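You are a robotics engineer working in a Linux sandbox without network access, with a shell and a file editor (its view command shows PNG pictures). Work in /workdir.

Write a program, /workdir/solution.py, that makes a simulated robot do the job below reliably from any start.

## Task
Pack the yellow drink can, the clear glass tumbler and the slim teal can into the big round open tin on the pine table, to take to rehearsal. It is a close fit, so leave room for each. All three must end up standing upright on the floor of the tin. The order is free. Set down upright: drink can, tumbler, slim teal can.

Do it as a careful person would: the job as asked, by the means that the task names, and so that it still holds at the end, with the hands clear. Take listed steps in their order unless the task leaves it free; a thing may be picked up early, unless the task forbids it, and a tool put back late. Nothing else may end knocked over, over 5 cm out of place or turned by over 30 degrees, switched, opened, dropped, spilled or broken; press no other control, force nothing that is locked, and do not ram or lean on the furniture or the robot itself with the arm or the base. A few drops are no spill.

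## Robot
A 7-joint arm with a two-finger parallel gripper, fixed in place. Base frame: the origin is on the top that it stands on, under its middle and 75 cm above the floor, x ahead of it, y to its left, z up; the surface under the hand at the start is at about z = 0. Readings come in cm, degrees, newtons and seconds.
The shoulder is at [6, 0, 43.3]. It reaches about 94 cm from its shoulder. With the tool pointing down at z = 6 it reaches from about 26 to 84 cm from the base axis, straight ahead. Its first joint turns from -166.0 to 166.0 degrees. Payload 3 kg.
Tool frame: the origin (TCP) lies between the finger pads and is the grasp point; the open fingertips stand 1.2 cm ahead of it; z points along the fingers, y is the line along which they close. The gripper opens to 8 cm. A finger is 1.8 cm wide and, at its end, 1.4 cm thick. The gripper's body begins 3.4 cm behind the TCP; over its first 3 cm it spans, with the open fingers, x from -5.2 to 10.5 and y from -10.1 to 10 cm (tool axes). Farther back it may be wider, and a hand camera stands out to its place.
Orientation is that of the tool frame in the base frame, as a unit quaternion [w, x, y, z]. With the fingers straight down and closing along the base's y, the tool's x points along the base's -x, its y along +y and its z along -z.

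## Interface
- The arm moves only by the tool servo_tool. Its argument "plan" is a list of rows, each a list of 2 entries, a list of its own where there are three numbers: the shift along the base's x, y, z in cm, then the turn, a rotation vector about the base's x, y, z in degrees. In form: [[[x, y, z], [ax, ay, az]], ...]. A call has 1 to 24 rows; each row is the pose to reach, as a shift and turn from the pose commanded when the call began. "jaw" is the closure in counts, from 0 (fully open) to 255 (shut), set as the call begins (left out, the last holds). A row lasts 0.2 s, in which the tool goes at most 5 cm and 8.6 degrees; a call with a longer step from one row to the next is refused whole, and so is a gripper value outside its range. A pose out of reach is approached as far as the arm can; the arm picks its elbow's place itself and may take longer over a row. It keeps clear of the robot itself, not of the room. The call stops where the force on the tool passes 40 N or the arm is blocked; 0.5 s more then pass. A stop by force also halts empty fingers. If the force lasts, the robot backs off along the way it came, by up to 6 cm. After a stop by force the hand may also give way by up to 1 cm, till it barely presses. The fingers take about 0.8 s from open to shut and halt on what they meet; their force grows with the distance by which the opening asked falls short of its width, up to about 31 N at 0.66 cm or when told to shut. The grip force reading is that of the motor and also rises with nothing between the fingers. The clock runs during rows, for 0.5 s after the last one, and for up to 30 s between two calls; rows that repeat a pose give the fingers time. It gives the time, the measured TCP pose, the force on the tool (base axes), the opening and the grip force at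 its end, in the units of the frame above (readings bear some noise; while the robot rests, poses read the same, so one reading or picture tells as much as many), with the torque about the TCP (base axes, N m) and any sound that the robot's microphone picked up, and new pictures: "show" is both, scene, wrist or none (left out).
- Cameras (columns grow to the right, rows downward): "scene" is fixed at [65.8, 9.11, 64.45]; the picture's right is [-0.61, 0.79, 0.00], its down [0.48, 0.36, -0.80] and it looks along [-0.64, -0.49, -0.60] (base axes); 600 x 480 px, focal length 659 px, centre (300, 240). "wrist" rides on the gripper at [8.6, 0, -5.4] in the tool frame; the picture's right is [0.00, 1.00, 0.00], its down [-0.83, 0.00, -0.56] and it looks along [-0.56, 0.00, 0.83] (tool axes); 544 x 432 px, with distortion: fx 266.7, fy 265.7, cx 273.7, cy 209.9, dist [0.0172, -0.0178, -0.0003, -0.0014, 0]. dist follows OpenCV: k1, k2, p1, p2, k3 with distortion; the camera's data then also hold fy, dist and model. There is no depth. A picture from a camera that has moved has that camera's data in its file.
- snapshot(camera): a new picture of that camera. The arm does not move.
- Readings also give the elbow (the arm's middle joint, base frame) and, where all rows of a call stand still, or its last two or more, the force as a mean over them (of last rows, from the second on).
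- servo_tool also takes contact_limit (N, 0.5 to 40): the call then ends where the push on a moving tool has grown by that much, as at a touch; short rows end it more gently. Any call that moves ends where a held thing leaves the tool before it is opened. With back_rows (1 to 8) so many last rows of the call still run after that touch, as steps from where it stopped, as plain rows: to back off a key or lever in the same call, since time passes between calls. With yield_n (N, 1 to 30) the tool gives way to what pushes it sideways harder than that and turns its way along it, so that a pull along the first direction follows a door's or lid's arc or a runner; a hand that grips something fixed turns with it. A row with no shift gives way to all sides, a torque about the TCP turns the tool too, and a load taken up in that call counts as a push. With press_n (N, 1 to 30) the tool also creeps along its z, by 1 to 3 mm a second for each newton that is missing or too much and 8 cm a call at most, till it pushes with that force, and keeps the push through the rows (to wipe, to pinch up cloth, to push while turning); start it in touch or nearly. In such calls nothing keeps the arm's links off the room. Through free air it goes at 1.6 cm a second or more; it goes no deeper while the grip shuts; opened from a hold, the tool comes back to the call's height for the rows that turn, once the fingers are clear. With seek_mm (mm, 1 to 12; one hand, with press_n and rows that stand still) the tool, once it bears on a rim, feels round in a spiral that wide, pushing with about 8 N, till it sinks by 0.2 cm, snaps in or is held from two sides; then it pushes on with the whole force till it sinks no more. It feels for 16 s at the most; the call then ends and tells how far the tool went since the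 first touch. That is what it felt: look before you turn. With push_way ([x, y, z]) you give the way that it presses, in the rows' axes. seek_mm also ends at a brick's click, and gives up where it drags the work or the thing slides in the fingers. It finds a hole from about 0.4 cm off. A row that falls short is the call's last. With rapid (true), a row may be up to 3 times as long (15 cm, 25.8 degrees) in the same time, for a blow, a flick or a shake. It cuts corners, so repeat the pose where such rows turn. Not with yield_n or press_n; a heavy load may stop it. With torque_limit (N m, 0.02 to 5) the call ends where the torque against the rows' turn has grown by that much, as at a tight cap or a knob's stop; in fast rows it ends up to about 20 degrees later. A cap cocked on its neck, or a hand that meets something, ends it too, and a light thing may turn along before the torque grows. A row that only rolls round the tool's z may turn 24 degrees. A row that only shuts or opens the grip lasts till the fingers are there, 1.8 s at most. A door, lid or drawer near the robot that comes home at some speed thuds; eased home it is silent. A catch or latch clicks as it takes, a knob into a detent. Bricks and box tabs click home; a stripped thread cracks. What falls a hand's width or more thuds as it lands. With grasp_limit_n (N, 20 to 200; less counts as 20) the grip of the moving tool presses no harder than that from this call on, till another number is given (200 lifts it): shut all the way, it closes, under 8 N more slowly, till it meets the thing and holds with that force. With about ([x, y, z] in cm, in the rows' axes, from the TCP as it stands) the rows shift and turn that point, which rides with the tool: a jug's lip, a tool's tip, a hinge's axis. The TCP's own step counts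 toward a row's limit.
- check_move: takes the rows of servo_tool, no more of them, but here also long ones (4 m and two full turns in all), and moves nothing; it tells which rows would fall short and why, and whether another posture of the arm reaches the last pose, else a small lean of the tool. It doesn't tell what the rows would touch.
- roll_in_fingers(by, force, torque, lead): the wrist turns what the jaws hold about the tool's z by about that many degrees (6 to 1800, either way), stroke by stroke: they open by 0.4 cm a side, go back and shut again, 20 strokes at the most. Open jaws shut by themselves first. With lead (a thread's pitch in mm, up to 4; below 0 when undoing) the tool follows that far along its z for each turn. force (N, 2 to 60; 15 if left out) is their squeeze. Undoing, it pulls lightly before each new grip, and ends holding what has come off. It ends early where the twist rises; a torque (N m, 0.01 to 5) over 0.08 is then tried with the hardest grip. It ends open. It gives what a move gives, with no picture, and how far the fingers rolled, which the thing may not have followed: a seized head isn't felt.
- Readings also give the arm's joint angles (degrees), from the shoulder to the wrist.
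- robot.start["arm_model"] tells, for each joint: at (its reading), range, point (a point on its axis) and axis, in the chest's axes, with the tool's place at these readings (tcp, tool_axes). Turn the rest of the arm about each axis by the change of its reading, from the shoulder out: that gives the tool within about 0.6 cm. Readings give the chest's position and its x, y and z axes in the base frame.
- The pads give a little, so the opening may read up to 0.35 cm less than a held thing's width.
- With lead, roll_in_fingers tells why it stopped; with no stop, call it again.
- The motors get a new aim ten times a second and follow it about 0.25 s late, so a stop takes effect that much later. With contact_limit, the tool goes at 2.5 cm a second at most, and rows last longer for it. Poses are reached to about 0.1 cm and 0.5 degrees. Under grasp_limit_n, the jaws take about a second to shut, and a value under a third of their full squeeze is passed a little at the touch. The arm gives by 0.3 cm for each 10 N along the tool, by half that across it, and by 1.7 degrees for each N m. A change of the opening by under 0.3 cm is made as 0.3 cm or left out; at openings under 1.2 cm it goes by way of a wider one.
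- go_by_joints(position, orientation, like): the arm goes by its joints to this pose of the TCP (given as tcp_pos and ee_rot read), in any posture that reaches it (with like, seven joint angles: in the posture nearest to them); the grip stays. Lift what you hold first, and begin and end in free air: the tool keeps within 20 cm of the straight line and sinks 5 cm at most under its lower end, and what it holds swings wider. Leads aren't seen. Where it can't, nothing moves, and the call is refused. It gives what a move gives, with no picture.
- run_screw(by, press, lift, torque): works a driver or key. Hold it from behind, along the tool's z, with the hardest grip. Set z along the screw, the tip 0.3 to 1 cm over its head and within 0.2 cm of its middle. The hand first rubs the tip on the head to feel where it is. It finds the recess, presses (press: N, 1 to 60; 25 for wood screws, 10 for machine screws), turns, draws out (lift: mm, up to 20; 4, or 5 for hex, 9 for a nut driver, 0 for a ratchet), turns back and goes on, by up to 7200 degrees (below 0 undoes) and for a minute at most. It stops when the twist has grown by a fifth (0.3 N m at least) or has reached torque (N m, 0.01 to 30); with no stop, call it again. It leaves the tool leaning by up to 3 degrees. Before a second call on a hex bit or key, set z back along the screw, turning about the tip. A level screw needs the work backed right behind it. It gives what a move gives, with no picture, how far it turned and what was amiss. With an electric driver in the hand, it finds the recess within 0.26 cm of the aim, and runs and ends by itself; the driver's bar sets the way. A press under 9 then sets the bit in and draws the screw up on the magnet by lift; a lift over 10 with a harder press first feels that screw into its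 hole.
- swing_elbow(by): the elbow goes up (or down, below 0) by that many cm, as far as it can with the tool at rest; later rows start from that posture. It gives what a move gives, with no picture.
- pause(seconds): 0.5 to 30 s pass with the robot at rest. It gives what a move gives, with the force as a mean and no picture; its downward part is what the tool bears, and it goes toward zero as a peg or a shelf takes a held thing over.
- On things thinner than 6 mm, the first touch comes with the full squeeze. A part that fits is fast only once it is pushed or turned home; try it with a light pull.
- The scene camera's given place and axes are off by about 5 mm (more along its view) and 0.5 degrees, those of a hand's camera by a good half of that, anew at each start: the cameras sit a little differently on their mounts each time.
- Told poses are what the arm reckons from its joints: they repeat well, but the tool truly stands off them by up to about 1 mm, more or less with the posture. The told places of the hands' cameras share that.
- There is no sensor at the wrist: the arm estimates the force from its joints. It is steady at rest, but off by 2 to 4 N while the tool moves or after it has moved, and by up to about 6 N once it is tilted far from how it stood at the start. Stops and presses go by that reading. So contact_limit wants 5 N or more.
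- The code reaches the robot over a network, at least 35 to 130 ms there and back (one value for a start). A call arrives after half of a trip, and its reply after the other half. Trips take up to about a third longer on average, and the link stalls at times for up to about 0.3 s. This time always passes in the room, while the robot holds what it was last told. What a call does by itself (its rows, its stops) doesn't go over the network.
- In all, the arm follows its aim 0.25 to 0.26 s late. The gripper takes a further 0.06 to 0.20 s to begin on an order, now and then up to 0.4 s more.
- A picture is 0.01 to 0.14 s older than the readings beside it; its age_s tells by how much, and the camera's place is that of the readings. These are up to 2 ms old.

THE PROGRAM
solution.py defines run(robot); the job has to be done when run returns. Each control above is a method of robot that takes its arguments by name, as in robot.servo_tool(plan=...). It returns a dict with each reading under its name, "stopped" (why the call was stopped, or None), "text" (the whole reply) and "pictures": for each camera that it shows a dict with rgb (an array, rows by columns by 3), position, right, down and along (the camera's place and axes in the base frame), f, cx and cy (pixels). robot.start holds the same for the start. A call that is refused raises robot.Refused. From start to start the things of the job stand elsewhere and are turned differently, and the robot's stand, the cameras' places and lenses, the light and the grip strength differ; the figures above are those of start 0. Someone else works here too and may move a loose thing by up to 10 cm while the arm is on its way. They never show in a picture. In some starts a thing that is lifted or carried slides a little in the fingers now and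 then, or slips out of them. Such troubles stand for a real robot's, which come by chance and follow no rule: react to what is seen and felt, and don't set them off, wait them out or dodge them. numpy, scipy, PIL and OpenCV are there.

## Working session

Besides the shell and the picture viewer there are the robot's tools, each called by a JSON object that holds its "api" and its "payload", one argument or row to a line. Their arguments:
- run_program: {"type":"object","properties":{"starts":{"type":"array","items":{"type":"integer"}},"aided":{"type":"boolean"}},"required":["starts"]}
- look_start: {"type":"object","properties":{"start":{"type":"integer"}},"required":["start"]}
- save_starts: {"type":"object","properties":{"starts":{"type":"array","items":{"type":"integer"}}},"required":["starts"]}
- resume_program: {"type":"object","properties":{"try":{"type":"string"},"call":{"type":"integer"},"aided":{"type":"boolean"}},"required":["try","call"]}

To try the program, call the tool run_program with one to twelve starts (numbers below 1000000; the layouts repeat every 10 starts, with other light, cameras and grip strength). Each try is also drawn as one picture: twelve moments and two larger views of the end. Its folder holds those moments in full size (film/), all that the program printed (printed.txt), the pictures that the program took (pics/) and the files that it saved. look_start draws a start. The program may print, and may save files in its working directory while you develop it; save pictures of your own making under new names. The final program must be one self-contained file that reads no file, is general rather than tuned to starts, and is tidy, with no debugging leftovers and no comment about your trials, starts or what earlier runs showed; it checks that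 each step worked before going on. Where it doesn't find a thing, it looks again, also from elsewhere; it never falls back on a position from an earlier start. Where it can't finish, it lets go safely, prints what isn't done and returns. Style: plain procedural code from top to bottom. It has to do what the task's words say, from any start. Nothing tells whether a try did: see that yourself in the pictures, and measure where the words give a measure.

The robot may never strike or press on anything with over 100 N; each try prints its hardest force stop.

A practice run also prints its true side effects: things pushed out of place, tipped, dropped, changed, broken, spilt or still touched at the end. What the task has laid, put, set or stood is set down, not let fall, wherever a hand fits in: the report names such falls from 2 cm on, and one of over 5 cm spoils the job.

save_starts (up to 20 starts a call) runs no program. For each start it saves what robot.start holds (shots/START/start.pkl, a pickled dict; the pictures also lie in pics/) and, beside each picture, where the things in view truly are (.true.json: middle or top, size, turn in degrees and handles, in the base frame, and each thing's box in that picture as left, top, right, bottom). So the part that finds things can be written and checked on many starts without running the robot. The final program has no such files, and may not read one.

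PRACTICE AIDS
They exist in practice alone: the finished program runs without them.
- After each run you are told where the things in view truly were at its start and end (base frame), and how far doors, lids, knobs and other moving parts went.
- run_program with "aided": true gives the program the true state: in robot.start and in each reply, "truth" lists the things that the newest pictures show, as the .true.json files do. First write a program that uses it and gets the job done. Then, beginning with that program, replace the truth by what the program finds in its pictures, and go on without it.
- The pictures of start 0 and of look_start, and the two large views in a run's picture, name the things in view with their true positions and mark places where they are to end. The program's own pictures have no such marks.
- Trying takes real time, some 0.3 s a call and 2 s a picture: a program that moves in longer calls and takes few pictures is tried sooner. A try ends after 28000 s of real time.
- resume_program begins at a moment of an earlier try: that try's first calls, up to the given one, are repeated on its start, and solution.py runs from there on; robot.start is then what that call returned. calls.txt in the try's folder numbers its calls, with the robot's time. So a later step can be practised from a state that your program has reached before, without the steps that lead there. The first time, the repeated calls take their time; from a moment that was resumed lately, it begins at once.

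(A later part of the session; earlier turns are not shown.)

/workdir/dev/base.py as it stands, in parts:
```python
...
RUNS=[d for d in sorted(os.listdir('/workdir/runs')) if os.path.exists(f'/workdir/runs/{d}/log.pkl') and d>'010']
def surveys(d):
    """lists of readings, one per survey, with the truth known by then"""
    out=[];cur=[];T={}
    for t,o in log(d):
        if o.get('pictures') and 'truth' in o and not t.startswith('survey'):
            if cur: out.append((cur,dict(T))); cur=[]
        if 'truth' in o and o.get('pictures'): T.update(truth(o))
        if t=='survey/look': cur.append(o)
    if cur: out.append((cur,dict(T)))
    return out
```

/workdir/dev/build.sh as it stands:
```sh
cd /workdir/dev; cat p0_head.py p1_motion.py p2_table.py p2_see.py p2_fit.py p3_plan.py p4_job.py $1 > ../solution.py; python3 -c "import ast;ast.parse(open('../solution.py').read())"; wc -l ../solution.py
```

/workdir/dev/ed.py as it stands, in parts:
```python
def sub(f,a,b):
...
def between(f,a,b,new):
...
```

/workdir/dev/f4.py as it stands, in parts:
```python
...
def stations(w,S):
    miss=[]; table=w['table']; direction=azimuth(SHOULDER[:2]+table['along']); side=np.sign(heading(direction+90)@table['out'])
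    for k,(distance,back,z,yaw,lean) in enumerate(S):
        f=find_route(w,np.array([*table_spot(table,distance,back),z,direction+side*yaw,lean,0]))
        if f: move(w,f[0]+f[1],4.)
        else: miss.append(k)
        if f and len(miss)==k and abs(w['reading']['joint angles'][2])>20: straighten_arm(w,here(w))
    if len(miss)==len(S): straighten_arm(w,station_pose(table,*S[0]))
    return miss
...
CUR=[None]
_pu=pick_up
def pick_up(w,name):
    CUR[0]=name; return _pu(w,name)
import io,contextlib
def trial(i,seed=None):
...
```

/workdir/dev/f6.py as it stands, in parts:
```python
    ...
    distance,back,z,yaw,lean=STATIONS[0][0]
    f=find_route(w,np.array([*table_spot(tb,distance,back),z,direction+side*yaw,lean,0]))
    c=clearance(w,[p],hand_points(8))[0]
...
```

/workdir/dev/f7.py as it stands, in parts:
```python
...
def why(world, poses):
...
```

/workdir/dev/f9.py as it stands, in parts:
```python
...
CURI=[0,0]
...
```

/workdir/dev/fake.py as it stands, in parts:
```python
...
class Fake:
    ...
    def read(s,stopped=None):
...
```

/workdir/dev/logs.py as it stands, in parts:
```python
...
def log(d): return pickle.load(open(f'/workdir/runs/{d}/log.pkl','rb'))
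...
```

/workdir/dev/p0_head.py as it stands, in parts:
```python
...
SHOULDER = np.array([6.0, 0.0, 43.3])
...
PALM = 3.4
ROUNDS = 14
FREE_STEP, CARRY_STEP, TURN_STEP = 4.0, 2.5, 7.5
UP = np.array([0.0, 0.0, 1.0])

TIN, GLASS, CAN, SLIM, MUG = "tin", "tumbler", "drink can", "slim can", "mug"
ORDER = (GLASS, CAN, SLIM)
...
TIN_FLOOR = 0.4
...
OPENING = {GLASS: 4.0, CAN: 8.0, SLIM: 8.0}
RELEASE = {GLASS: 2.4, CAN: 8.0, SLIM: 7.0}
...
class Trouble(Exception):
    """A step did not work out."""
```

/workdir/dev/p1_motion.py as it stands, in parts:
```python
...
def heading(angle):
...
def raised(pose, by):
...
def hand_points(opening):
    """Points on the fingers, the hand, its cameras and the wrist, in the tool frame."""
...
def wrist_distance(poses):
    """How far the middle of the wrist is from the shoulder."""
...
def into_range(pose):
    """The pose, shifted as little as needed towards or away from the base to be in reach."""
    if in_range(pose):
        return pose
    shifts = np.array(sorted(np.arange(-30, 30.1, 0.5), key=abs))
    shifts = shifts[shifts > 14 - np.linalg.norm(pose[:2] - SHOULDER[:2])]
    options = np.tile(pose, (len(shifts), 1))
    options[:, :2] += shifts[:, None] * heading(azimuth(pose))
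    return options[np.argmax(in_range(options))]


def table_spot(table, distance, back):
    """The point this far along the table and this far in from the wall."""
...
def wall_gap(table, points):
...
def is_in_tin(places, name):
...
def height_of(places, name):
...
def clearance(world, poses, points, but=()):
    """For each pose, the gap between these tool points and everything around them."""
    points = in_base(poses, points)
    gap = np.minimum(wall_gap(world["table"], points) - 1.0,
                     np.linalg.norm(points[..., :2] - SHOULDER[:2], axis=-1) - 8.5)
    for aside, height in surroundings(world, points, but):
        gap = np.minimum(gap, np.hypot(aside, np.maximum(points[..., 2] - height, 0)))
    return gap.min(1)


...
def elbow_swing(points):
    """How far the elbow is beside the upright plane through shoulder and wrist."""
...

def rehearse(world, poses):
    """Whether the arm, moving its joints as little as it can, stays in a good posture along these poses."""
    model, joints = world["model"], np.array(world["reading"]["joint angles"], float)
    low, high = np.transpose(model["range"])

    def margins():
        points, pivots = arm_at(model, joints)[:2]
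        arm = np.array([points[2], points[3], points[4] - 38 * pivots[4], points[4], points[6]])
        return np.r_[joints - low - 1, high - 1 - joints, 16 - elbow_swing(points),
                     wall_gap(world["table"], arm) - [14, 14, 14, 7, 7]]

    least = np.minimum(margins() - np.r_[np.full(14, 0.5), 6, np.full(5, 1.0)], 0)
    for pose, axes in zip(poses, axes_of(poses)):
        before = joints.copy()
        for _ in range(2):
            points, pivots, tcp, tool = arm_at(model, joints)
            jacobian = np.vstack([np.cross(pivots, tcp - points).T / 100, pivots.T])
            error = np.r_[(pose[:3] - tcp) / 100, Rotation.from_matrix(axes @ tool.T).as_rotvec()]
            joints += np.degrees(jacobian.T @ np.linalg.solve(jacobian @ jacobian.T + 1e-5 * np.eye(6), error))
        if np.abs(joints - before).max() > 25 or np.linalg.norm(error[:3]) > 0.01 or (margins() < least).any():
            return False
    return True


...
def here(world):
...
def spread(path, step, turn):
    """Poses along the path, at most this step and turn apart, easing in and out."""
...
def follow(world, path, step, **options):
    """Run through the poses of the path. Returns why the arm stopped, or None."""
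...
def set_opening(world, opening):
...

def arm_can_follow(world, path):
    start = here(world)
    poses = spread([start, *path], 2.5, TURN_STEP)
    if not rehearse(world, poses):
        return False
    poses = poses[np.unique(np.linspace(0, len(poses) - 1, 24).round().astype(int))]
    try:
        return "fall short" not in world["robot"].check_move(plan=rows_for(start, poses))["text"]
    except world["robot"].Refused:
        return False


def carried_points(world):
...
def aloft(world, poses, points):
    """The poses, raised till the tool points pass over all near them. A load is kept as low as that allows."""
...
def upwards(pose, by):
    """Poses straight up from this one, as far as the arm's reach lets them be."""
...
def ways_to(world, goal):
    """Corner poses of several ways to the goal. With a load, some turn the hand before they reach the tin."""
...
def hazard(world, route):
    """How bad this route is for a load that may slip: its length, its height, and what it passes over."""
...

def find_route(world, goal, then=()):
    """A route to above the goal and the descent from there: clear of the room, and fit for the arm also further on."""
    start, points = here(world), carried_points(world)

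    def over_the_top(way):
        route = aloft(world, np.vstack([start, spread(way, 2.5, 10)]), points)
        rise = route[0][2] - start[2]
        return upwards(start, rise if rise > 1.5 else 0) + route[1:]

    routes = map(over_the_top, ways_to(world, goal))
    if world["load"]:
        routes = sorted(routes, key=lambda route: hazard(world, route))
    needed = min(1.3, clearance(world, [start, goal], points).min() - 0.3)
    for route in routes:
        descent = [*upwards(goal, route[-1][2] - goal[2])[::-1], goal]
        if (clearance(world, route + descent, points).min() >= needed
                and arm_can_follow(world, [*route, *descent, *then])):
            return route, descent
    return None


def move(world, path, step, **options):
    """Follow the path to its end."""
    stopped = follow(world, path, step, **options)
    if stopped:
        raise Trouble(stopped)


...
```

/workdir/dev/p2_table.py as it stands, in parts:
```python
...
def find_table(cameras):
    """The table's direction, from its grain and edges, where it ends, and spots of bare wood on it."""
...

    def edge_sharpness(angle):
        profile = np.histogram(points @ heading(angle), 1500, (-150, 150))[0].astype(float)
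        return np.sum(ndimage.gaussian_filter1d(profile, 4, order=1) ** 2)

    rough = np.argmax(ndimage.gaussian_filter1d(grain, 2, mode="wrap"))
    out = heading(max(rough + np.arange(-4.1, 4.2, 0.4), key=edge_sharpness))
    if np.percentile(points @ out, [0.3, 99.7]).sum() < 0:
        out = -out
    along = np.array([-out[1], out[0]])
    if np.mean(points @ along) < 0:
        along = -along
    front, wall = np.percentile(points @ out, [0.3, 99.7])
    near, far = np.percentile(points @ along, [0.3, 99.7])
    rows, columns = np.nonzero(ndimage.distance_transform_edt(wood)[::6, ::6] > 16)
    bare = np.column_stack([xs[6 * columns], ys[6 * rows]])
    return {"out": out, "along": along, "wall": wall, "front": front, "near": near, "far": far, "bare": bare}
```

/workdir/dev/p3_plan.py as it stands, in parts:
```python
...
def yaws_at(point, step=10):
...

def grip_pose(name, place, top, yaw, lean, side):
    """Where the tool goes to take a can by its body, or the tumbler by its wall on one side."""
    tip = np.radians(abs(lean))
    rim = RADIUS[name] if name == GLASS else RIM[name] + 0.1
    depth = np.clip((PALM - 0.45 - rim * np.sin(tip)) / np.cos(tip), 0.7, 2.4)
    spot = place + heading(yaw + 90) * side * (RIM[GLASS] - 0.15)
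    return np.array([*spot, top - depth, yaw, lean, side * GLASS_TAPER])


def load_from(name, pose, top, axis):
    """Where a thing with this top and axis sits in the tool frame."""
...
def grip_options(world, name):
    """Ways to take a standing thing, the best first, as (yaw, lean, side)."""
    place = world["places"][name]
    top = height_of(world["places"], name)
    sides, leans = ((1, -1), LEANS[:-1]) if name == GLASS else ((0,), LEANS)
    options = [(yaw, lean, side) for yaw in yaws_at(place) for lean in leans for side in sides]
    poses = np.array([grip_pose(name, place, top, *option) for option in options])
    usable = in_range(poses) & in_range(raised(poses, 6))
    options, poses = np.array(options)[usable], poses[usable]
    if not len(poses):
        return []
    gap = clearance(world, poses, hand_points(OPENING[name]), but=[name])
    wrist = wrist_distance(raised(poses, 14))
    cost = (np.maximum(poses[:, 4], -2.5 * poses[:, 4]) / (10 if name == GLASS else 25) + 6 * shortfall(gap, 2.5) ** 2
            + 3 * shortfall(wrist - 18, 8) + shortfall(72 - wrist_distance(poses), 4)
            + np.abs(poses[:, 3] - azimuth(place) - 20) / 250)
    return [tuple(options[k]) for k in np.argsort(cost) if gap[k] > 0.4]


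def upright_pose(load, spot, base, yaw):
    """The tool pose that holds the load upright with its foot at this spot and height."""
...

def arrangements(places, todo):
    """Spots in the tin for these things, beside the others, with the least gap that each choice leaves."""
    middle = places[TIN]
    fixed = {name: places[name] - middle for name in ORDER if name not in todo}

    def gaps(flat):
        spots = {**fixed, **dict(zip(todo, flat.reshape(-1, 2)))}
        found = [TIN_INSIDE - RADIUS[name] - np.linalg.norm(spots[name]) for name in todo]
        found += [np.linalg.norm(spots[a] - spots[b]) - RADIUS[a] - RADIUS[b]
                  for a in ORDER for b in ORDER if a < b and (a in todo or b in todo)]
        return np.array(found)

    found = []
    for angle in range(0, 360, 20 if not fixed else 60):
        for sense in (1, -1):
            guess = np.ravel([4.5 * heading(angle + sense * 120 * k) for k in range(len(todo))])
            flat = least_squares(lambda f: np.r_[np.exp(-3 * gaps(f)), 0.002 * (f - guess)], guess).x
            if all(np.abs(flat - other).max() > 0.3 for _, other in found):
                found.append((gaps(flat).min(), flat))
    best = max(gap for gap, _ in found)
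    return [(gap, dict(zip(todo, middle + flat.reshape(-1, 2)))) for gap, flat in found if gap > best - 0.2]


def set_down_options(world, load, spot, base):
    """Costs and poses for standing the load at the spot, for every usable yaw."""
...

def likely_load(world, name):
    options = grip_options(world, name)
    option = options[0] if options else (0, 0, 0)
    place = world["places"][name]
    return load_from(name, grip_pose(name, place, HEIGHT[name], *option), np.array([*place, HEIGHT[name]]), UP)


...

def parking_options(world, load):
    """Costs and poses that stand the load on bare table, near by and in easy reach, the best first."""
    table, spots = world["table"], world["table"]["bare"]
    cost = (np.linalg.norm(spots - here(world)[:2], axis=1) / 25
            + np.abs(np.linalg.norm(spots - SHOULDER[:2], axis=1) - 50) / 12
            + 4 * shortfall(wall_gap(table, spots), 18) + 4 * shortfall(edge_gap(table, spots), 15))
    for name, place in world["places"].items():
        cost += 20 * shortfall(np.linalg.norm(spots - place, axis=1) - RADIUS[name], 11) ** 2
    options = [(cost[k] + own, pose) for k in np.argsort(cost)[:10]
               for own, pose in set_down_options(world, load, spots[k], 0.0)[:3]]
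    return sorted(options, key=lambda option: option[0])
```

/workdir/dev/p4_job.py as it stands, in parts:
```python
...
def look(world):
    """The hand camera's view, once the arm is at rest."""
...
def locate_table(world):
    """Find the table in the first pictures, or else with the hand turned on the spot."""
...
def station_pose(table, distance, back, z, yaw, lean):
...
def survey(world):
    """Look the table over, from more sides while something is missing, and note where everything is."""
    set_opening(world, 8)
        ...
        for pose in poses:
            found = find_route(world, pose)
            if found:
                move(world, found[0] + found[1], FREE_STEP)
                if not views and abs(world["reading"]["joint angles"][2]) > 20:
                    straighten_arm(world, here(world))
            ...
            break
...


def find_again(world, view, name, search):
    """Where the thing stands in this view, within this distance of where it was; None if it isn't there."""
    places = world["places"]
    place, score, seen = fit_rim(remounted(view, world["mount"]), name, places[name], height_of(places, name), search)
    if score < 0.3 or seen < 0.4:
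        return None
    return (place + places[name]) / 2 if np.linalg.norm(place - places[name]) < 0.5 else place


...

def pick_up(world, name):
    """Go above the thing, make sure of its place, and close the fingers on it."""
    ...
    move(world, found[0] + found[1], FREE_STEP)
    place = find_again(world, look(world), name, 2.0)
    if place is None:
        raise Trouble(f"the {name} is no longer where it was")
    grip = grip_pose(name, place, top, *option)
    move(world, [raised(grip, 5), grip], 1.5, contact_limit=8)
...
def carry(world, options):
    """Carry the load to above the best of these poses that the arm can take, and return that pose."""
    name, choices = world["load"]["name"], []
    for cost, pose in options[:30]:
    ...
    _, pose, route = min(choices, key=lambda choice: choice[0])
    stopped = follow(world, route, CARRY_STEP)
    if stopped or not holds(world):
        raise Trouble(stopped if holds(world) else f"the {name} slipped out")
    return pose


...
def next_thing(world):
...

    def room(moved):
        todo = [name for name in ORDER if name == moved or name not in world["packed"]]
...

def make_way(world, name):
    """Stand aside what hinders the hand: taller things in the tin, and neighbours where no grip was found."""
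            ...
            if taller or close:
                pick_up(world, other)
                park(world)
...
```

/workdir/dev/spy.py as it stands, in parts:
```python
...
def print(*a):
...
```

```bash
cd /workdir/dev; cat > f10.py <<'E'
import sys
B=sys.argv[1:]; src=open('f9.py').read().split("if not A:")[0]; exec(src)
exec(open('f7.py').read().split('\n',1)[1].split('for i in (68')[0])
class Stop(Exception): pass
_ca=carry
def carry(w,options):
    try: return _ca(w,options)
    except Trouble as e:
        E=sys.stderr; tb=w['table']
        print('==',e,'options',len(options),'here',here(w).round(),np.round(w['reading']['joint angles']),{n:(round(float(np.linalg.norm(p-SHOULDER[:2]))),round(float(wall_gap(tb,p)))) for n,p in w['places'].items()},file=E)
        pts=carried_points(w)
        todo=[n for n in ORDER if not is_in_tin(w['places'],n)]
        for g,sp in arrangements(w['places'],todo):
            spot=sp[w['load']['name']]
            poses=np.array([upright_pose(w['load'],spot,.4,y) for y in yaws_at(spot,15)])
            print(' spot',round(g,2),round(np.linalg.norm(spot-SHOULDER[:2]),1),round(wall_gap(tb,spot),1),'gap',clearance(w,poses,hand_points(RELEASE[w['load']['name']])).round(1),'wrist',wrist_distance(raised(poses,13)).round(),file=E)
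        for c,pose in options[:4]:
            print(' opt',round(c,1),pose.round(),file=E)
            start=here(w)
            for way in ways_to(w,pose)[:3]:
                route=aloft(w,np.vstack([start,spread(way,2.5,10)]),pts); route=upwards(start,route[0][2]-start[2])+route[1:]
                descent=[*upwards(pose, route[-1][2] - pose[2])[::-1], pose]
                print('     ',clearance(w,route,pts).min().round(1),clearance(w,descent,pts).min().round(1),clearance(w,[start,pose],pts).round(1),why(w,spread([start,*route,*descent],2.5,TURN_STEP)),file=E)
        raise Stop
for seed in map(int,B):
    CURI[0]=seed%60
    try: trial(seed%60,seed)
    except Stop: pass
E
python3 f10.py 113 63 92 75 195 15 2>&1 | sed 's/np.float64//g'
```

```text
== no way to set the slim can down options 0 here [39. 28. 11. 59. -0.  0.] [ 20.  26.  13. 145. -32.  11.   4.] {'tin': (51, 9), 'mug': (87, 5), 'tumbler': (54, 9), 'drink can': (47, 10)}
 spot 1.0 52.7 3.8 gap [-6.7 -5.1 -3.  -3.2 -3.  -5.1 -6.7 -7.7 -8.  -7.5 -8.  -7.7 -6.7 -7.2 -7.8 -7.7 -7.8 -7.2 -6.7 -7.7] wrist [44. 44. 44. 44. 44. 44. 44. 44. 44. 44. 44. 44. 44. 44. 44. 44. 44. 44. 44. 44.]
== no way to set the slim can down options 0 here [39. 28. 11. 59. -0.  0.] [  7.  29.  24. 143. -48.  15.  15.] {'tin': (51, 9), 'mug': (87, 6), 'tumbler': (48, 10), 'drink can': (55, 11)}
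 spot 1.0 54.8 4.5 gap [-6.  -4.4 -2.3 -2.5 -2.3 -4.5 -6.1 -7.  -7.3 -6.8 -7.3 -7.  -6.  -6.5 -7.1 -7.  -7.1 -6.5 -6.1 -7. ] wrist [46. 46. 46. 46. 46. 46. 46. 46. 46. 46. 46. 46. 46. 46. 46. 46. 46. 46. 46. 46.]
== no way to set the slim can down options 0 here [ 75.  45.  11. 203.  20.   0.] [  18.   73.   25.   59.  -43.   35. -149.] {'tin': (47, 9), 'tumbler': (43, 11), 'drink can': (51, 9)}
 spot 1.0 49.4 4.2 gap [ -9.4 -11.2 -12.2 -12.7 -12.4 -11.7 -10.1  -9.5  -8.9  -7.5  -7.   -6.3  -5.   -5.1  -5.7  -5.6  -5.7  -5.4  -4.5  -5.8] wrist [40. 42. 44. 45. 47. 48. 48. 48. 48. 47. 46. 44. 42. 41. 39. 37. 36. 35. 34. 34.]
== no way to set the slim can down options 4 here [ 67.  50.  11. 200.  10.   0.] [  49.   68.  -14.   63.   13.   41. -164.] {'tin': (31, 23), 'tumbler': (29, 21), 'drink can': (35, 23)}
 spot 1.0 28.7 28.1 gap [0.  0.  0.9 1.4 0.5 0.5 0.5 0.5 0.5 0.  0.  0.  0.  0.  0.8 1.2 0.7 0.5 0.5 0.5] wrist [20. 21. 21. 22. 23. 24. 24. 24. 24. 23. 23. 22. 21. 20. 19. 18. 17. 17. 17. 16.]
 opt -0.9 [ 32.  11.  11. -32.  10.   0.]
      1.7 0.2 [20.  1.] ({14: ((13.5), (-1.3))}, 24, array([ 80.,  23., -43., 160.,  78.,  26.,  -7.]))
      1.7 0.2 [20.  1.] ({7: ((113.9), (-24.1))}, 81, array([ 186.,  -16., -160.,  166.,   36.,    5.,   22.]))
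      1.7 0.2 [20.  1.] ({14: ((13.5), (-2.3))}, 19, array([ 87.,  26., -49., 160.,  81.,  30.,  -8.]))
 opt 0.6 [32. 11. 11. 43. 10.  0.]
      1.7 0.7 [20.   0.7] ({}, 36, array([ 64.,  18., -27., 164.,  38.,  12., -44.]))
      1.7 0.7 [20.   0.7] ({2: ((149.2), (-17.9)), 7: ((113.9), (-35.6))}, 113, array([ 199.,  -11., -181.,  168.,  -18.,   12.,   -6.]))
      1.7 0.7 [20.   0.7] ({}, 36, array([ 62.,  18., -26., 165.,  36.,  11., -42.]))
 opt 0.8 [32. 11. 11. 28. 10.  0.]
      1.7 0.5 [20.   0.5] ({}, 43, array([ 59.,  17., -24., 164.,  40.,  13., -32.]))
      1.7 0.5 [20.   0.5] ({7: ((113.9), (-15.2))}, 112, array([ 178.,   -1., -135.,  150.,  129.,   10., -107.]))
      1.7 0.5 [20.   0.5] ({}, 32, array([ 67.,  19., -30., 163.,  47.,  15., -38.]))
 opt 1.0 [32. 11. 11. 13. 10.  0.]
      1.7 0.5 [20.   0.5] ({}, 35, array([ 65.,  19., -29., 162.,  52.,  17., -28.]))
      1.7 0.5 [20.   0.5] ({2: ((149.2), (-11.2)), 7: ((113.9), (-32.8))}, 86, array([ 196.,  -15., -174.,  166.,    0.,    9.,    8.]))
      1.7 0.5 [20.   0.5] ({}, 30, array([ 70.,  20., -33., 162.,  56.,  18., -31.]))
== no way to set the slim can down options 4 here [ 70.  56.  11. 211.  28.   0.] [  53.   79.  -20.   51.   22.   26. -176.] {'tin': (31, 23), 'tumbler': (27, 24), 'drink can': (35, 20)}
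 spot 1.0 32.5 26.7 gap [0.8 0.8 0.6 0.6 0.6 0.5 0.  0.  0.  0.  0.  0.4 1.5 1.  0.6 0.6 0.6 0.3 0.  0. ] wrist [23. 26. 29. 31. 33. 34. 35. 35. 34. 33. 31. 29. 27. 24. 22. 19. 18. 16. 16. 16.]
 opt -4.1 [ 36.  13.  12. 103.  28.   0.]
      2.0 1.0 [21.8  1. ] ({14: ((13.4), (-8.8))}, 10, array([113.,  48., -54., 156.,  53.,  25., -96.]))
      2.0 1.0 [21.8  1. ] ({14: ((13.4), (-7.2))}, 13, array([109.,  44., -53., 157.,  45.,  21., -90.]))
      2.0 1.0 [21.8  1. ] ({14: ((13.4), (-10.0))}, 10, array([ 116.,   52.,  -56.,  155.,   59.,   28., -100.]))
 opt -1.5 [ 36.  13.  12. 118.  28.   0.]
      2.1 1.0 [21.8  1. ] ({14: ((13.4), (-8.3))}, 10, array([ 108.,   44.,  -48.,  159.,   54.,   11., -109.]))
      2.1 1.0 [21.8  1. ] ({14: ((13.4), (-7.0))}, 13, array([ 105.,   41.,  -47.,  160.,   44.,    8., -102.]))
      2.1 1.0 [21.8  1. ] ({14: ((13.4), (-9.8))}, 10, array([ 113.,   48.,  -50.,  158.,   64.,   16., -115.]))
 opt -1.2 [ 36.  13.  12. -17.  28.   0.]
      2.1 0.6 [21.8  0.6] ({14: ((13.4), (-7.5))}, 8, array([ 94.,  54., -66., 145.,  73.,  74., -19.]))
      2.1 0.6 [21.8  0.6] ({14: ((13.4), (-5.1))}, 10, array([ 90.,  49., -63., 145.,  70.,  69., -17.]))
      2.1 0.6 [21.8  0.6] ({14: ((13.4), (-8.3))}, 10, array([ 95.,  57., -67., 145.,  75.,  76., -20.]))
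 opt -1.1 [ 36.  13.  12. -62.  28.   0.]
      2.1 0.8 [21.8  0.8] ({14: ((13.4), (-8.0))}, 8, array([ 93.,  51., -67., 153.,  94.,  74.,   8.]))
      2.1 0.8 [21.8  0.8] ({14: ((13.4), (-5.1))}, 10, array([ 89.,  44., -64., 153.,  91.,  67.,   7.]))
      2.1 0.8 [21.8  0.8] ({14: ((13.4), (-9.3))}, 8, array([ 95.,  55., -68., 153.,  95.,  77.,   8.]))
== no way to set the drink can down options 0 here [25. 35.  9. 82. -0. -0.] [ 67.  27.  -2. 150.  16.   3. -32.] {'slim can': (85, 33), 'tin': (29, 32), 'tumbler': (31, 28)}
 spot 0.9 29.6 36.5 gap [1.2 0.8 0.7 0.7 0.7 0.  0.  0.  0.  0.  0.7 0.7 1.2 0.8 0.7 0.7 0.7 0.  0.  0. ] wrist [21. 21. 21. 21. 21. 21. 21. 21. 21. 21. 21. 21. 21. 21. 21. 21. 21. 21. 21. 21.]
 spot 0.9 25.5 35.2 gap [0.4 0.7 0.7 0.7 1.1 0.9 0.7 0.1 0.  0.  0.  0.  0.4 0.7 0.7 0.7 1.1 0.9 0.7 0.1] wrist [17. 17. 17. 17. 17. 17. 17. 17. 17. 17. 17. 17. 17. 17. 17. 17. 17. 17. 17. 17.]
```

```bash
cd /workdir/dev; python3 - <<'E'
exec(open('base.py').read())
G=collections.defaultdict(list)
for d in RUNS:
    if d<'012': continue
    k=int(d.split('start')[1])%10
    for t,o in log(d):
        if t=='pack/pick_up/look':
            G[k].append((round(float(wall_gap(o['table'],o['places']['tin'])),1),round(float(o['table']['wall']),1),round(float(o['table']['front']),1))); break
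for k in sorted(G): print(k,G[k])
E
```

```text
0 [(16.9, 41.5, -12.6), (16.9, 41.4, -12.6), (18.0, 42.5, -13.3)]
1 [(22.5, 33.0, -21.1), (22.3, 33.0, -21.1), (22.1, 32.6, -21.2), (22.8, 33.2, -21.3)]
2 [(11.2, 37.8, -16.8), (11.8, 38.6, -16.5), (10.7, 37.5, -16.5), (10.7, 37.6, -16.5)]
3 [(10.2, 37.9, -15.9), (10.4, 37.7, -17.5), (10.2, 37.7, -16.4), (10.8, 38.2, -16.7), (11.4, 38.9, -16.3)]
4 [(19.2, 33.7, -21.5), (18.4, 32.7, -21.4), (18.7, 33.4, -21.2), (19.0, 33.4, -21.4)]
5 [(21.9, 37.8, -16.8), (23.0, 39.0, -16.2), (22.6, 38.3, -17.4), (21.9, 38.0, -16.2)]
6 [(16.4, 32.4, -21.7), (17.2, 33.2, -22.0), (18.2, 34.2, -21.3), (16.8, 33.0, -22.2)]
7 [(24.1, 32.6, -22.2), (24.4, 33.0, -21.5), (24.4, 33.0, -21.2)]
8 [(16.8, 32.8, -21.6), (17.5, 33.2, -21.5)]
9 [(18.0, 41.4, -13.3), (18.2, 41.8, -12.7), (21.0, 44.7, -12.6)]
```

```bash
cd /workdir/dev; cat > probe.py <<'E'


def run(robot):
    world = {"robot": robot, "reading": robot.start, "model": robot.start["arm_model"], "places": {},
             "packed": [], "load": None, "refusals": dict.fromkeys(ORDER, 0)}
    world["table"] = locate_table(world)
    survey(world)
    table = world["table"]
    out = []
    for distance in (40, 58):
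        goal = station_pose(table, distance, 15, 24, 0, 0)
        found = find_route(world, goal)
        move(world, found[0] + found[1], FREE_STEP)
        end = goal.copy(); end[:2] += 14 * table["out"]
        stopped = follow(world, [end], 0.3, contact_limit=5)
        out.append((round(float(10.1 - wall_gap(table, here(world))), 1), bool(stopped)))
        follow(world, [goal], 2)
    print("wall behind edge", out, "edge", round(table["wall"], 1))
E
sh build.sh probe.py
```

```text
1008 ../solution.py
```

{"api": "run_program", "payload": {
  "starts": [0,2,3,4,5,8],
  "aided": true
}}

```text
start 0: the program ran to its end; ended at 58 s after 36 calls; force stops 0; side effects: none; picture: runs/024_start0/film.png
truly, at the start (base frame, cm): drink can middle [13.9, -17.2, 5.8], turned -47.0 degrees; cookie tin top [6.4, -34.9, 0.4], turned 161.0 degrees; tumbler middle [37.5, -33.4, 4.6], turned -43.0 degrees; slim can middle [28.2, -49.4, 6.7], turned 50.0 degrees; tin of toffees middle [6.4, -34.9, 3.8], turned 161.0 degrees
truly, at the end (base frame, cm): drink can middle [13.9, -17.2, 5.8], turned -47.0 degrees; cookie tin top [6.4, -34.9, 0.4], turned 161.0 degrees; tumbler middle [37.5, -33.4, 4.6], turned -43.0 degrees; slim can middle [28.2, -49.4, 6.7], turned 50.0 degrees; mug middle [30.1, -70.8, 4.8], turned -135.0 degrees; tin of toffees middle [6.4, -34.9, 3.8], turned 161.0 degrees
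wall behind edge [(3.2, True), (3.2, True)] edge 41.1

start 2: the program ran to its end; ended at 56 s after 36 calls; force stops 0; side effects: none; picture: runs/024_start2/film.png
truly, at the start (base frame, cm): drink can middle [41.2, 35.4, 5.8], turned -68.0 degrees; cookie tin top [52.4, 8.3, 0.4], turned -14.0 degrees; tumbler middle [33.7, 20.2, 4.6], turned -143.0 degrees; slim can middle [75.0, 44.7, 6.7], turned -138.0 degrees; tin of toffees middle [52.4, 8.3, 3.8], turned -14.0 degrees
truly, at the end (base frame, cm): drink can middle [41.2, 35.4, 5.8], turned -68.0 degrees; tumbler middle [33.7, 20.2, 4.6], turned -143.0 degrees; slim can middle [75.0, 44.7, 6.7], turned -138.0 degrees; tin of toffees middle [52.4, 8.3, 3.8], turned -14.0 degrees; mug middle [87.5, 39.7, 4.8], turned -45.0 degrees
wall behind edge [(2.9, True), (2.9, True)] edge 37.9

start 3: the program ran to its end; ended at 58 s after 36 calls; force stops 0; side effects: none; picture: runs/024_start3/film.png
truly, at the start (base frame, cm): drink can middle [22.1, 8.1, 5.8], turned 31.0 degrees; cookie tin top [56.1, 11.0, 0.4], turned 25.0 degrees; tumbler middle [31.2, 20.4, 4.6], turned 45.0 degrees; slim can middle [39.4, 27.6, 6.7], turned 47.0 degrees; tin of toffees middle [56.1, 11.0, 3.8], turned 25.0 degrees; lid middle [23.3, -16.3, 0.9], turned -45.0 degrees
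truly, at the end (base frame, cm): drink can middle [22.1, 8.1, 5.8], turned 31.0 degrees; tumbler middle [31.2, 20.4, 4.6], turned 45.0 degrees; slim can middle [39.4, 27.6, 6.7], turned 47.0 degrees; tin of toffees middle [56.1, 11.0, 3.8], turned 25.0 degrees; mug middle [86.5, 33.8, 4.8], turned -45.0 degrees
wall behind edge [(3.3, True), (3.3, True)] edge 37.6

start 4: the program ran to its end; ended at 58 s after 36 calls; force stops 0; side effects: none; picture: runs/024_start4/film.png
truly, at the start (base frame, cm): drink can middle [46.9, 54.0, 5.8], turned -17.0 degrees; cookie tin top [57.1, 30.9, 0.4], turned -165.0 degrees; tumbler middle [55.6, 60.1, 4.6], turned -138.0 degrees; slim can middle [70.4, 45.0, 6.7], turned -41.0 degrees; lid middle [19.8, -12.7, 0.9], turned -45.0 degrees; tin of toffees middle [57.1, 30.9, 3.8], turned -165.0 degrees
truly, at the end (base frame, cm): drink can middle [46.9, 54.0, 5.8], turned -17.0 degrees; cookie tin top [57.1, 30.9, 0.4], turned -165.0 degrees; tumbler middle [55.6, 60.1, 4.6], turned -138.0 degrees; slim can middle [70.4, 45.0, 6.7], turned -41.0 degrees; tin of toffees middle [57.1, 30.9, 3.8], turned -165.0 degrees; mug middle [92.5, 51.8, 4.8], turned -45.0 degrees
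wall behind edge [(2.1, True), (2.0, True)] edge 33.5

start 5: the program ran to its end; ended at 60 s after 37 calls; force stops 0; side effects: none; picture: runs/024_start5/film.png
truly, at the start (base frame, cm): drink can middle [25.1, 35.4, 5.8], turned -33.0 degrees; cookie tin top [36.1, 7.7, 0.4], turned 98.0 degrees; tumbler middle [47.8, 54.8, 4.6], turned -132.0 degrees; slim can middle [70.3, 56.1, 6.7], turned -45.0 degrees
truly, at the end (base frame, cm): drink can middle [25.1, 35.4, 5.8], turned -33.0 degrees; cookie tin top [36.1, 7.7, 0.4], turned 98.0 degrees; tumbler middle [47.8, 54.8, 4.6], turned -132.0 degrees; slim can middle [70.3, 56.1, 6.7], turned -45.0 degrees; mug middle [86.3, 38.6, 4.8], turned -45.0 degrees; tin of toffees middle [36.1, 7.7, 3.8], turned 98.0 degrees
wall behind edge [(2.2, True), (2.4, True)] edge 38.9

start 8: the program ran to its end; ended at 55 s after 36 calls; force stops 0; side effects: none; picture: runs/024_start8/film.png
truly, at the start (base frame, cm): drink can middle [41.7, 50.4, 5.8], turned -162.0 degrees; cookie tin top [42.5, 13.9, 0.4], turned 74.0 degrees; tumbler middle [48.0, 35.6, 4.6], turned 127.0 degrees; slim can middle [55.1, 28.7, 6.7], turned -45.0 degrees; tin of toffees middle [42.5, 13.9, 3.8], turned 74.0 degrees
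truly, at the end (base frame, cm): drink can middle [41.7, 50.4, 5.8], turned -162.0 degrees; tumbler middle [48.0, 35.6, 4.6], turned 127.0 degrees; slim can middle [55.1, 28.7, 6.7], turned -45.0 degrees; tin of toffees middle [42.5, 13.9, 3.8], turned 74.0 degrees; mug middle [86.9, 46.3, 4.8], turned -45.0 degrees
wall behind edge [(2.6, True), (2.5, True)] edge 33.2
```

```bash
cd /workdir/dev; cat > t7.py <<'E'
exec(open('base.py').read())
src=open('p2_table.py').read().replace('return {"out": out,','return {"pts": points, "out": out,')
exec(src)
R=collections.defaultdict(list)
for d in RUNS:
    if d<'012': continue
    k=int(d.split('start')[1])%10; L=log(d)
    cams=[];
    for t,o in L:
        if t=='survey/look': cams.append(o['pictures']['wrist'])
        if t=='survey' and 'pictures' in o and 'scene' in o['pictures']: cams.append(o['pictures']['scene']); break
    row=[]
    for cs in (list(L[0][1]['pictures'].values()),cams):
        tb=find_table(cs); x=tb['pts']@tb['out']
        h=np.histogram(x,1500,(-150,150))[0].astype(float); g=ndimage.gaussian_filter1d(h,4,order=1); c=np.arange(1500)*.2-149.9
        m=c>tb['wall']-8
        row+=[tb['wall'],c[m][np.argmin(g[m])]]
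    R[k].append(row)
for k in sorted(R): print(k); print(np.round(R[k],1).T)
E
python3 t7.py
```

```text
0
[[41.7 41.  42.1]
 [41.9 41.1 42.1]
 [41.5 41.4 42.5]
 [41.7 41.5 42.5]]
1
[[34.3 32.1 32.3 33.4]
 [34.3 32.1 32.5 33.5]
 [33.  33.  32.6 33.2]
 [33.1 33.1 32.7 33.3]]
2
[[38.3 40.  37.5 37.1]
 [38.3 40.3 37.9 37.3]
 [37.8 38.6 37.5 37.6]
 [37.9 38.7 37.7 37.7]]
3
[[36.4 38.6 34.  36.7 37.9]
 [36.5 38.9 34.1 36.9 38.1]
 [37.9 37.7 37.7 38.2 38.9]
 [38.1 37.7 37.9 38.3 39.1]]
4
[[34.4 32.6 32.9 33.3]
 [33.3 32.7 32.7 33.5]
 [33.7 32.7 33.4 33.4]
 [33.9 32.9 33.5 33.5]]
5
[[37.9 38.9 38.2 36.8]
 [37.9 39.1 38.3 35.5]
 [37.8 39.  38.3 38. ]
 [37.9 39.1 38.5 38.1]]
6
[[31.8 32.1 34.2 32.9]
 [31.9 32.1 34.3 33.1]
 [32.4 33.2 34.2 33. ]
 [32.5 33.3 34.1 33.1]]
7
[[31.  31.9 32.3]
 [30.7 32.1 32.3]
 [32.6 33.  33. ]
 [32.7 33.1 33.1]]
8
[[30.4 33.1]
 [30.3 33.1]
 [32.8 33.2]
 [32.9 32.9]]
9
[[40.4 41.2 44.4]
 [40.5 41.7 44.7]
 [41.4 41.8 44.7]
 [41.5 41.5 41.5]]
```

```bash
cd /workdir/dev; mkdir -p v1; cp p?_*.py v1/; python3 - <<'E'
from ed import *
sub('p2_table.py','''    def edge_sharpness(angle):
        profile = np.histogram(points @ heading(angle), 1500, (-150, 150))[0].astype(float)
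        return np.sum(ndimage.gaussian_filter1d(profile, 4, order=1) ** 2)

    rough = np.argmax(ndimage.gaussian_filter1d(grain, 2, mode="wrap"))
    out = heading(max(rough + np.arange(-4.1, 4.2, 0.4), key=edge_sharpness))
''','''    marks = np.arange(-150, 150, 0.2)

    def slope(direction):
        return ndimage.gaussian_filter1d(np.histogram(points @ direction, marks)[0].astype(float), 4, order=1)

    rough = np.argmax(ndimage.gaussian_filter1d(grain, 2, mode="wrap"))
    out = max(heading(rough + np.arange(-4.1, 4.2, 0.4)).T, key=lambda direction: np.sum(slope(direction) ** 2))
''')
sub('p2_table.py','''    near, far = np''','''    wall = min(wall, marks[np.argmin(slope(out) * (marks[1:] > wall - 6))])
    near, far = np''')
sub('p2_table.py','''- SHOULDER[:2]

    marks''','''- SHOULDER[:2]
    marks''')
sub('p1_motion.py','''    gap = np.minimum(wall_gap(world["table"], points) - 1.0,
                     np.linalg.norm(points[..., :2] - SHOULDER[:2], axis=-1) - 8.5)
''','''    gap = np.minimum(wall_gap(world["table"], points), np.linalg.norm(points[..., :2] - SHOULDER[:2], axis=-1) - 8.5)
''')
sub('p1_motion.py','def rehearse(world, poses):','def rehearse(world, poses, leeway):')
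sub('p1_motion.py','16 - elbow_swing(points),','16 * leeway - elbow_swing(points),')
sub('p1_motion.py','''        if np.abs(joints - before).max() > 25 or np.linalg.norm(error[:3]) > 0.01 or (margins() < least).any():
''','''        if np.abs(joints - before).max() > 25 * leeway or np.abs(error[:3]).max() > 0.01 or (margins() < least).any():
''')
sub('p1_motion.py','def arm_can_follow(world, path):','def arm_can_follow(world, path, leeway):')
sub('p1_motion.py','rehearse(world, poses):\n        return False','rehearse(world, poses, leeway):\n        return False')
between('p1_motion.py','def find_route','def move(','''def find_route(world, path, leeway):
    """A clear route to above the path's first pose and the descent to it, if the arm can go on through the path."""
    start, goal, points = here(world), path[0], carried_points(world)

    def over_the_top(way):
        route = aloft(world, np.vstack([start, spread(way, 2.5, 10)]), points)
        rise = route[0][2] - start[2]
        return upwards(start, rise if rise > 1.5 else 0) + route[1:]

    routes = map(over_the_top, ways_to(world, goal))
    if world["load"]:
        routes = sorted(routes, key=lambda route: hazard(world, route))
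    needed = min(1.3, clearance(world, [start, goal], points).min() - 0.3)
    for route in routes:
        descent = [*upwards(goal, route[-1][2] - goal[2])[::-1], goal]
        if (clearance(world, route + descent, points).min() >= needed
                and arm_can_follow(world, [*route, *descent, *path[1:]], leeway)):
            return route, descent
    return None


def reachable(world, paths, count=1):
    """Number, route and descent for the first few of these paths that have one; awkward postures come last."""
    found = []
    for leeway in (1.0, 1.8):
        for number, path in enumerate(paths):
            route = find_route(world, path, leeway)
            if route:
                found.append((number, *route))
            if len(found) == count:
                break
        if found:
            break
    return found


''')
sub('p3_plan.py','"""Ways to take a standing thing, the best first, as (yaw, lean, side)."""','"""Costs and ways (yaw, lean, side) to take a standing thing, the best first."""')
sub('p3_plan.py','return [tuple(options[k]) for k in np.argsort(cost) if gap[k] > 0.4]','return [(cost[k], tuple(options[k])) for k in np.argsort(cost) if gap[k] > 0.4]')
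sub('p3_plan.py','''def arrangements(places, todo):
    """Spots in the tin for these things, beside the others, with the least gap that each choice leaves."""
    middle = places[TIN]
''','''def arrangements(places, moved):
    """Spots in the tin for this thing and all that are still outside, with the least gap that each choice leaves."""
    middle = places[TIN]
    todo = [name for name in ORDER if name == moved or not is_in_tin(places, name)]
''')
between('p3_plan.py','def likely_load','def parking_options','''def likely_loads(world, name):
    """For each lean and side that the thing can be taken with: the least cost, and how it then sits in the hand."""
    place, top, loads = world["places"][name], height_of(world["places"], name), {}
    for cost, option in grip_options(world, name):
        if option[1:] not in loads:
            loads[option[1:]] = cost, load_from(name, grip_pose(name, place, top, *option), np.r_[place, top], UP)
    return loads


def tin_spots(world, name):
    """The best spots for this thing, from the tin's middle, with the cost of packing the rest round it."""
    places = world["places"]
    later = {other: likely_loads(world, other).values() for other in ORDER
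             if other != name and other in places and not is_in_tin(places, other)}
    found = []
    for gap, spots in arrangements(places, name):
        future, cost = {**world, "places": {**places, name: spots[name]}}, -5 * gap
        for other, loads in later.items():
            cost += min((grip + own for grip, load in loads
                         for own, _ in set_down_options(future, load, spots[other], TIN_FLOOR)), default=NO_WAY)
            cost += 0.03 * np.linalg.norm(places[other] - spots[other])
            future["places"][other] = spots[other]
        if gap > 0.1:
            found.append((cost, spots[name] - places[TIN]))
    return best_first(found)[:20]


def packing_options(world, load, spots):
    """Costs and poses that stand the load on one of these spots in the tin, the best first."""
    return best_first((cost + own, pose) for cost, spot in spots
                      for own, pose in set_down_options(world, load, world["places"][TIN] + spot, TIN_FLOOR)[:4])


''')
sub('p3_plan.py','''    options = [(cost[k] + own, pose) for k in np.argsort(cost)[:10]
               for own, pose in set_down_options(world, load, spots[k], 0.0)[:3]]
    return sorted(options, key=lambda option: option[0])
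''','''    return best_first((cost[k] + own, pose) for k in np.argsort(cost)[:10]
                      for own, pose in set_down_options(world, load, spots[k], 0.0)[:3])
''')
sub('p3_plan.py','''def grip_pose(''','''def best_first(options):
    return sorted(options, key=lambda option: option[0])


def grip_pose(''')
sub('p0_head.py','ROUNDS = 14\n','ROUNDS = 14\nNO_WAY = 30.0\n')
sub('p4_job.py','''            found = find_route(world, pose)
            if found:
                move(world, found[0] + found[1], FREE_STEP)
                if not views''','''            for _, route, descent in reachable(world, [[pose]]):
                move(world, route + descent, FREE_STEP)
                if not views''')
between('p4_job.py','def pick_up','    place = find_again(world, look(world), name, 2.0)','''def pick_up(world, name, options):
    """Go above the thing for the best of these grips, make sure of its place, and close the fingers on it."""
    set_opening(world, OPENING[name])
    places = world["places"]
    top = height_of(places, name)
    grips = [grip_pose(name, places[name], top, *option) for _, option in options[:30]]
    found = reachable(world, [[raised(grip, 6), grip, *upwards(grip, 12)] for grip in grips])
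    if not found:
        world["refusals"][name] += 1
        raise Trouble(f"no way to take the {name}")
    number, route, descent = found[0]
    move(world, route + descent, FREE_STEP)
''')
sub('p4_job.py','grip = grip_pose(name, place, top, *option)','grip = grip_pose(name, place, top, *options[number][1])')
between('p4_job.py','    name, choices = world','    stopped = follow(world, route, CARRY_STEP)','''    name = world["load"]["name"]
    found = reachable(world, [[pose] for _, pose in options[:30]], 5)
    if not found:
        raise Trouble(f"no way to set the {name} down")
    number, route, _ = min(found, key=lambda way: options[way[0]][0] + 0.1 * hazard(world, way[1]))
''')
sub('p4_job.py','''slipped out")
    return pose
''','''slipped out")
    return options[number][1]
''')
sub('p4_job.py','''    places = world["places"]
    pick_up(world, name)
    for _ in range(3):
        pose = carry(world, packing_options(world, world["load"]))
''','''    places, spots = world["places"], tin_spots(world, name)
    onward = {hold: min((cost for cost, _ in packing_options(world, load, spots)), default=3 * NO_WAY)
              for hold, (_, load) in likely_loads(world, name).items()}
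    pick_up(world, name, best_first((cost + onward[grip[1:]], grip) for cost, grip in grip_options(world, name)))
    for _ in range(3):
        pose = carry(world, packing_options(world, world["load"], spots))
''')
between('p4_job.py','    def room(moved):','def make_way','''    def room(name):
        return max(gap for gap, _ in arrangements(places, name))

    return waiting[0] if room(waiting[0]) > 0.2 else max([waiting[0], *world["packed"]], key=room)


''')
sub('p4_job.py','pick_up(world, other)','pick_up(world, other, grip_options(world, other))')
sub('f4.py','''def pick_up(w,name):
    CUR[0]=name; return _pu(w,name)''','''def pick_up(w,name,o):
    CUR[0]=name; return _pu(w,name,o)''')
sub('f4.py','''f=find_route(w,np.array([*table_spot(table,distance,back),z,direction+side*yaw,lean,0]))
        if f: move(w,f[0]+f[1],4.)''','''f=reachable(w,[[np.array([*table_spot(table,distance,back),z,direction+side*yaw,lean,0])]])
        if f: move(w,f[0][1]+f[0][2],4.)''')
sub('f6.py','f=find_route(w,np.array([*table_spot(tb,distance,back),z,direction+side*yaw,lean,0]))','f=find_route(w,[np.array([*table_spot(tb,distance,back),z,direction+side*yaw,lean,0])],1.)')
E
sh build.sh spy.py; (python3 f4.py > /tmp/f4a.txt &);  for s in 113 63 92 75 195 15 135 20 82 101; do python3 f9.py $s $((s+1)); done; sleep 60; cat /tmp/f4a.txt
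```

```text
1054 ../solution.py
20 tin (3, [], ['no way to set the slim can down'], 'h9.0 tu y-59 l-0 h10.5 dr y80 l46 h0.6 sl y20 l-0 h6.5 sl y20 l-0', '13.2s', {'drink can': (19, 35), 'tumbler': (46, 40), 'slim can': (54, 22), 'tin': (31, 15)})
82 slim can (3, [], ['no way to set the slim can down'], 'h7.3 tu y31 l0 h7.7 dr y-10 l-0 h1.7 sl y20 l-0 h6.0 sl y65 l-0', '14.3s', {'drink can': (50, 39), 'tumbler': (34, 34), 'slim can': (79, 32), 'tin': (47, 12)})
0 (3, [], [], 'h7.6 tu y-31 l-0 h9.9 dr y80 l41 h6.9 sl y-10 l-0', '8.1s')
1 (3, [], [], 'h7.4 tu y15 l-0 h9.4 dr y-55 l-0 h7.8 sl y20 l28', '9.0s')
2 (3, [], [], 'h7.7 tu y-43 l-0 h7.5 dr y65 l-0 h8.8 sl y-10 l20', '9.0s')
3 (3, [], ['no way to set the tumbler down'], 'h4.0 tu y1 l-0 h7.7 tu y-43 l-0 h13.0 dr y50 l46 h6.7 sl y-40 l-0', '39.1s')
4 (3, [], [], 'h11.7 tu y17 l0 h9.3 dr y-10 l-0 h6.6 sl y65 l-0', '11.1s')
5 (3, [], [], 'h8.2 tu y-31 l-0 h9.4 dr y-25 l28 h7.7 sl y35 l28', '8.6s')
6 (3, [], [], 'h7.5 tu y16 l-0 h8.2 dr y110 l-0 h8.1 sl y5 l35', '7.6s')
7 (3, [], [], 'h8.2 tu y9 l-0 h8.2 dr y5 l-0 h7.2 sl y-70 l-0', '8.2s')
8 (3, [], [], 'h7.6 tu y15 l-0 h9.3 dr y-40 l20 h6.0 sl y35 l-0', '8.4s')
9 (3, [], [], 'h7.3 tu y15 l-0 h12.3 dr y95 l46 h6.6 sl y20 l-0', '7.0s')
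10 (3, [], [], 'h7.6 tu y-31 l-0 h9.8 dr y80 l41 h6.9 sl y-10 l-0', '7.8s')
11 (3, [], [], 'h7.7 tu y15 l-0 h9.4 dr y-55 l-0 h7.8 sl y20 l28', '8.2s')
12 None
13 (3, [], [], 'h9.0 tu y-43 l-0 h13.0 dr y50 l46 h6.7 sl y-40 l-0', '7.0s')
14 (3, [], [], 'h11.7 tu y17 l0 h9.3 dr y-10 l-0 h6.6 sl y65 l-0', '8.3s')
15 (3, [], [], 'h8.2 tu y-31 l-0 h9.4 dr y-25 l28 h7.7 sl y35 l28', '8.0s')
16 (3, [], [], 'h7.5 tu y16 l-0 h8.2 dr y110 l-0 h7.9 sl y5 l35', '7.3s')
17 (3, [], [], 'h8.2 tu y9 l-0 h8.2 dr y5 l-0 h7.2 sl y-70 l-0', '8.3s')
18 (3, [], [], 'h7.6 tu y15 l-0 h9.3 dr y-40 l20 h6.0 sl y35 l-0', '8.2s')
19 (3, [], [], 'h7.3 tu y15 l-0 h12.3 dr y95 l46 h6.6 sl y20 l-0', '7.2s')
```

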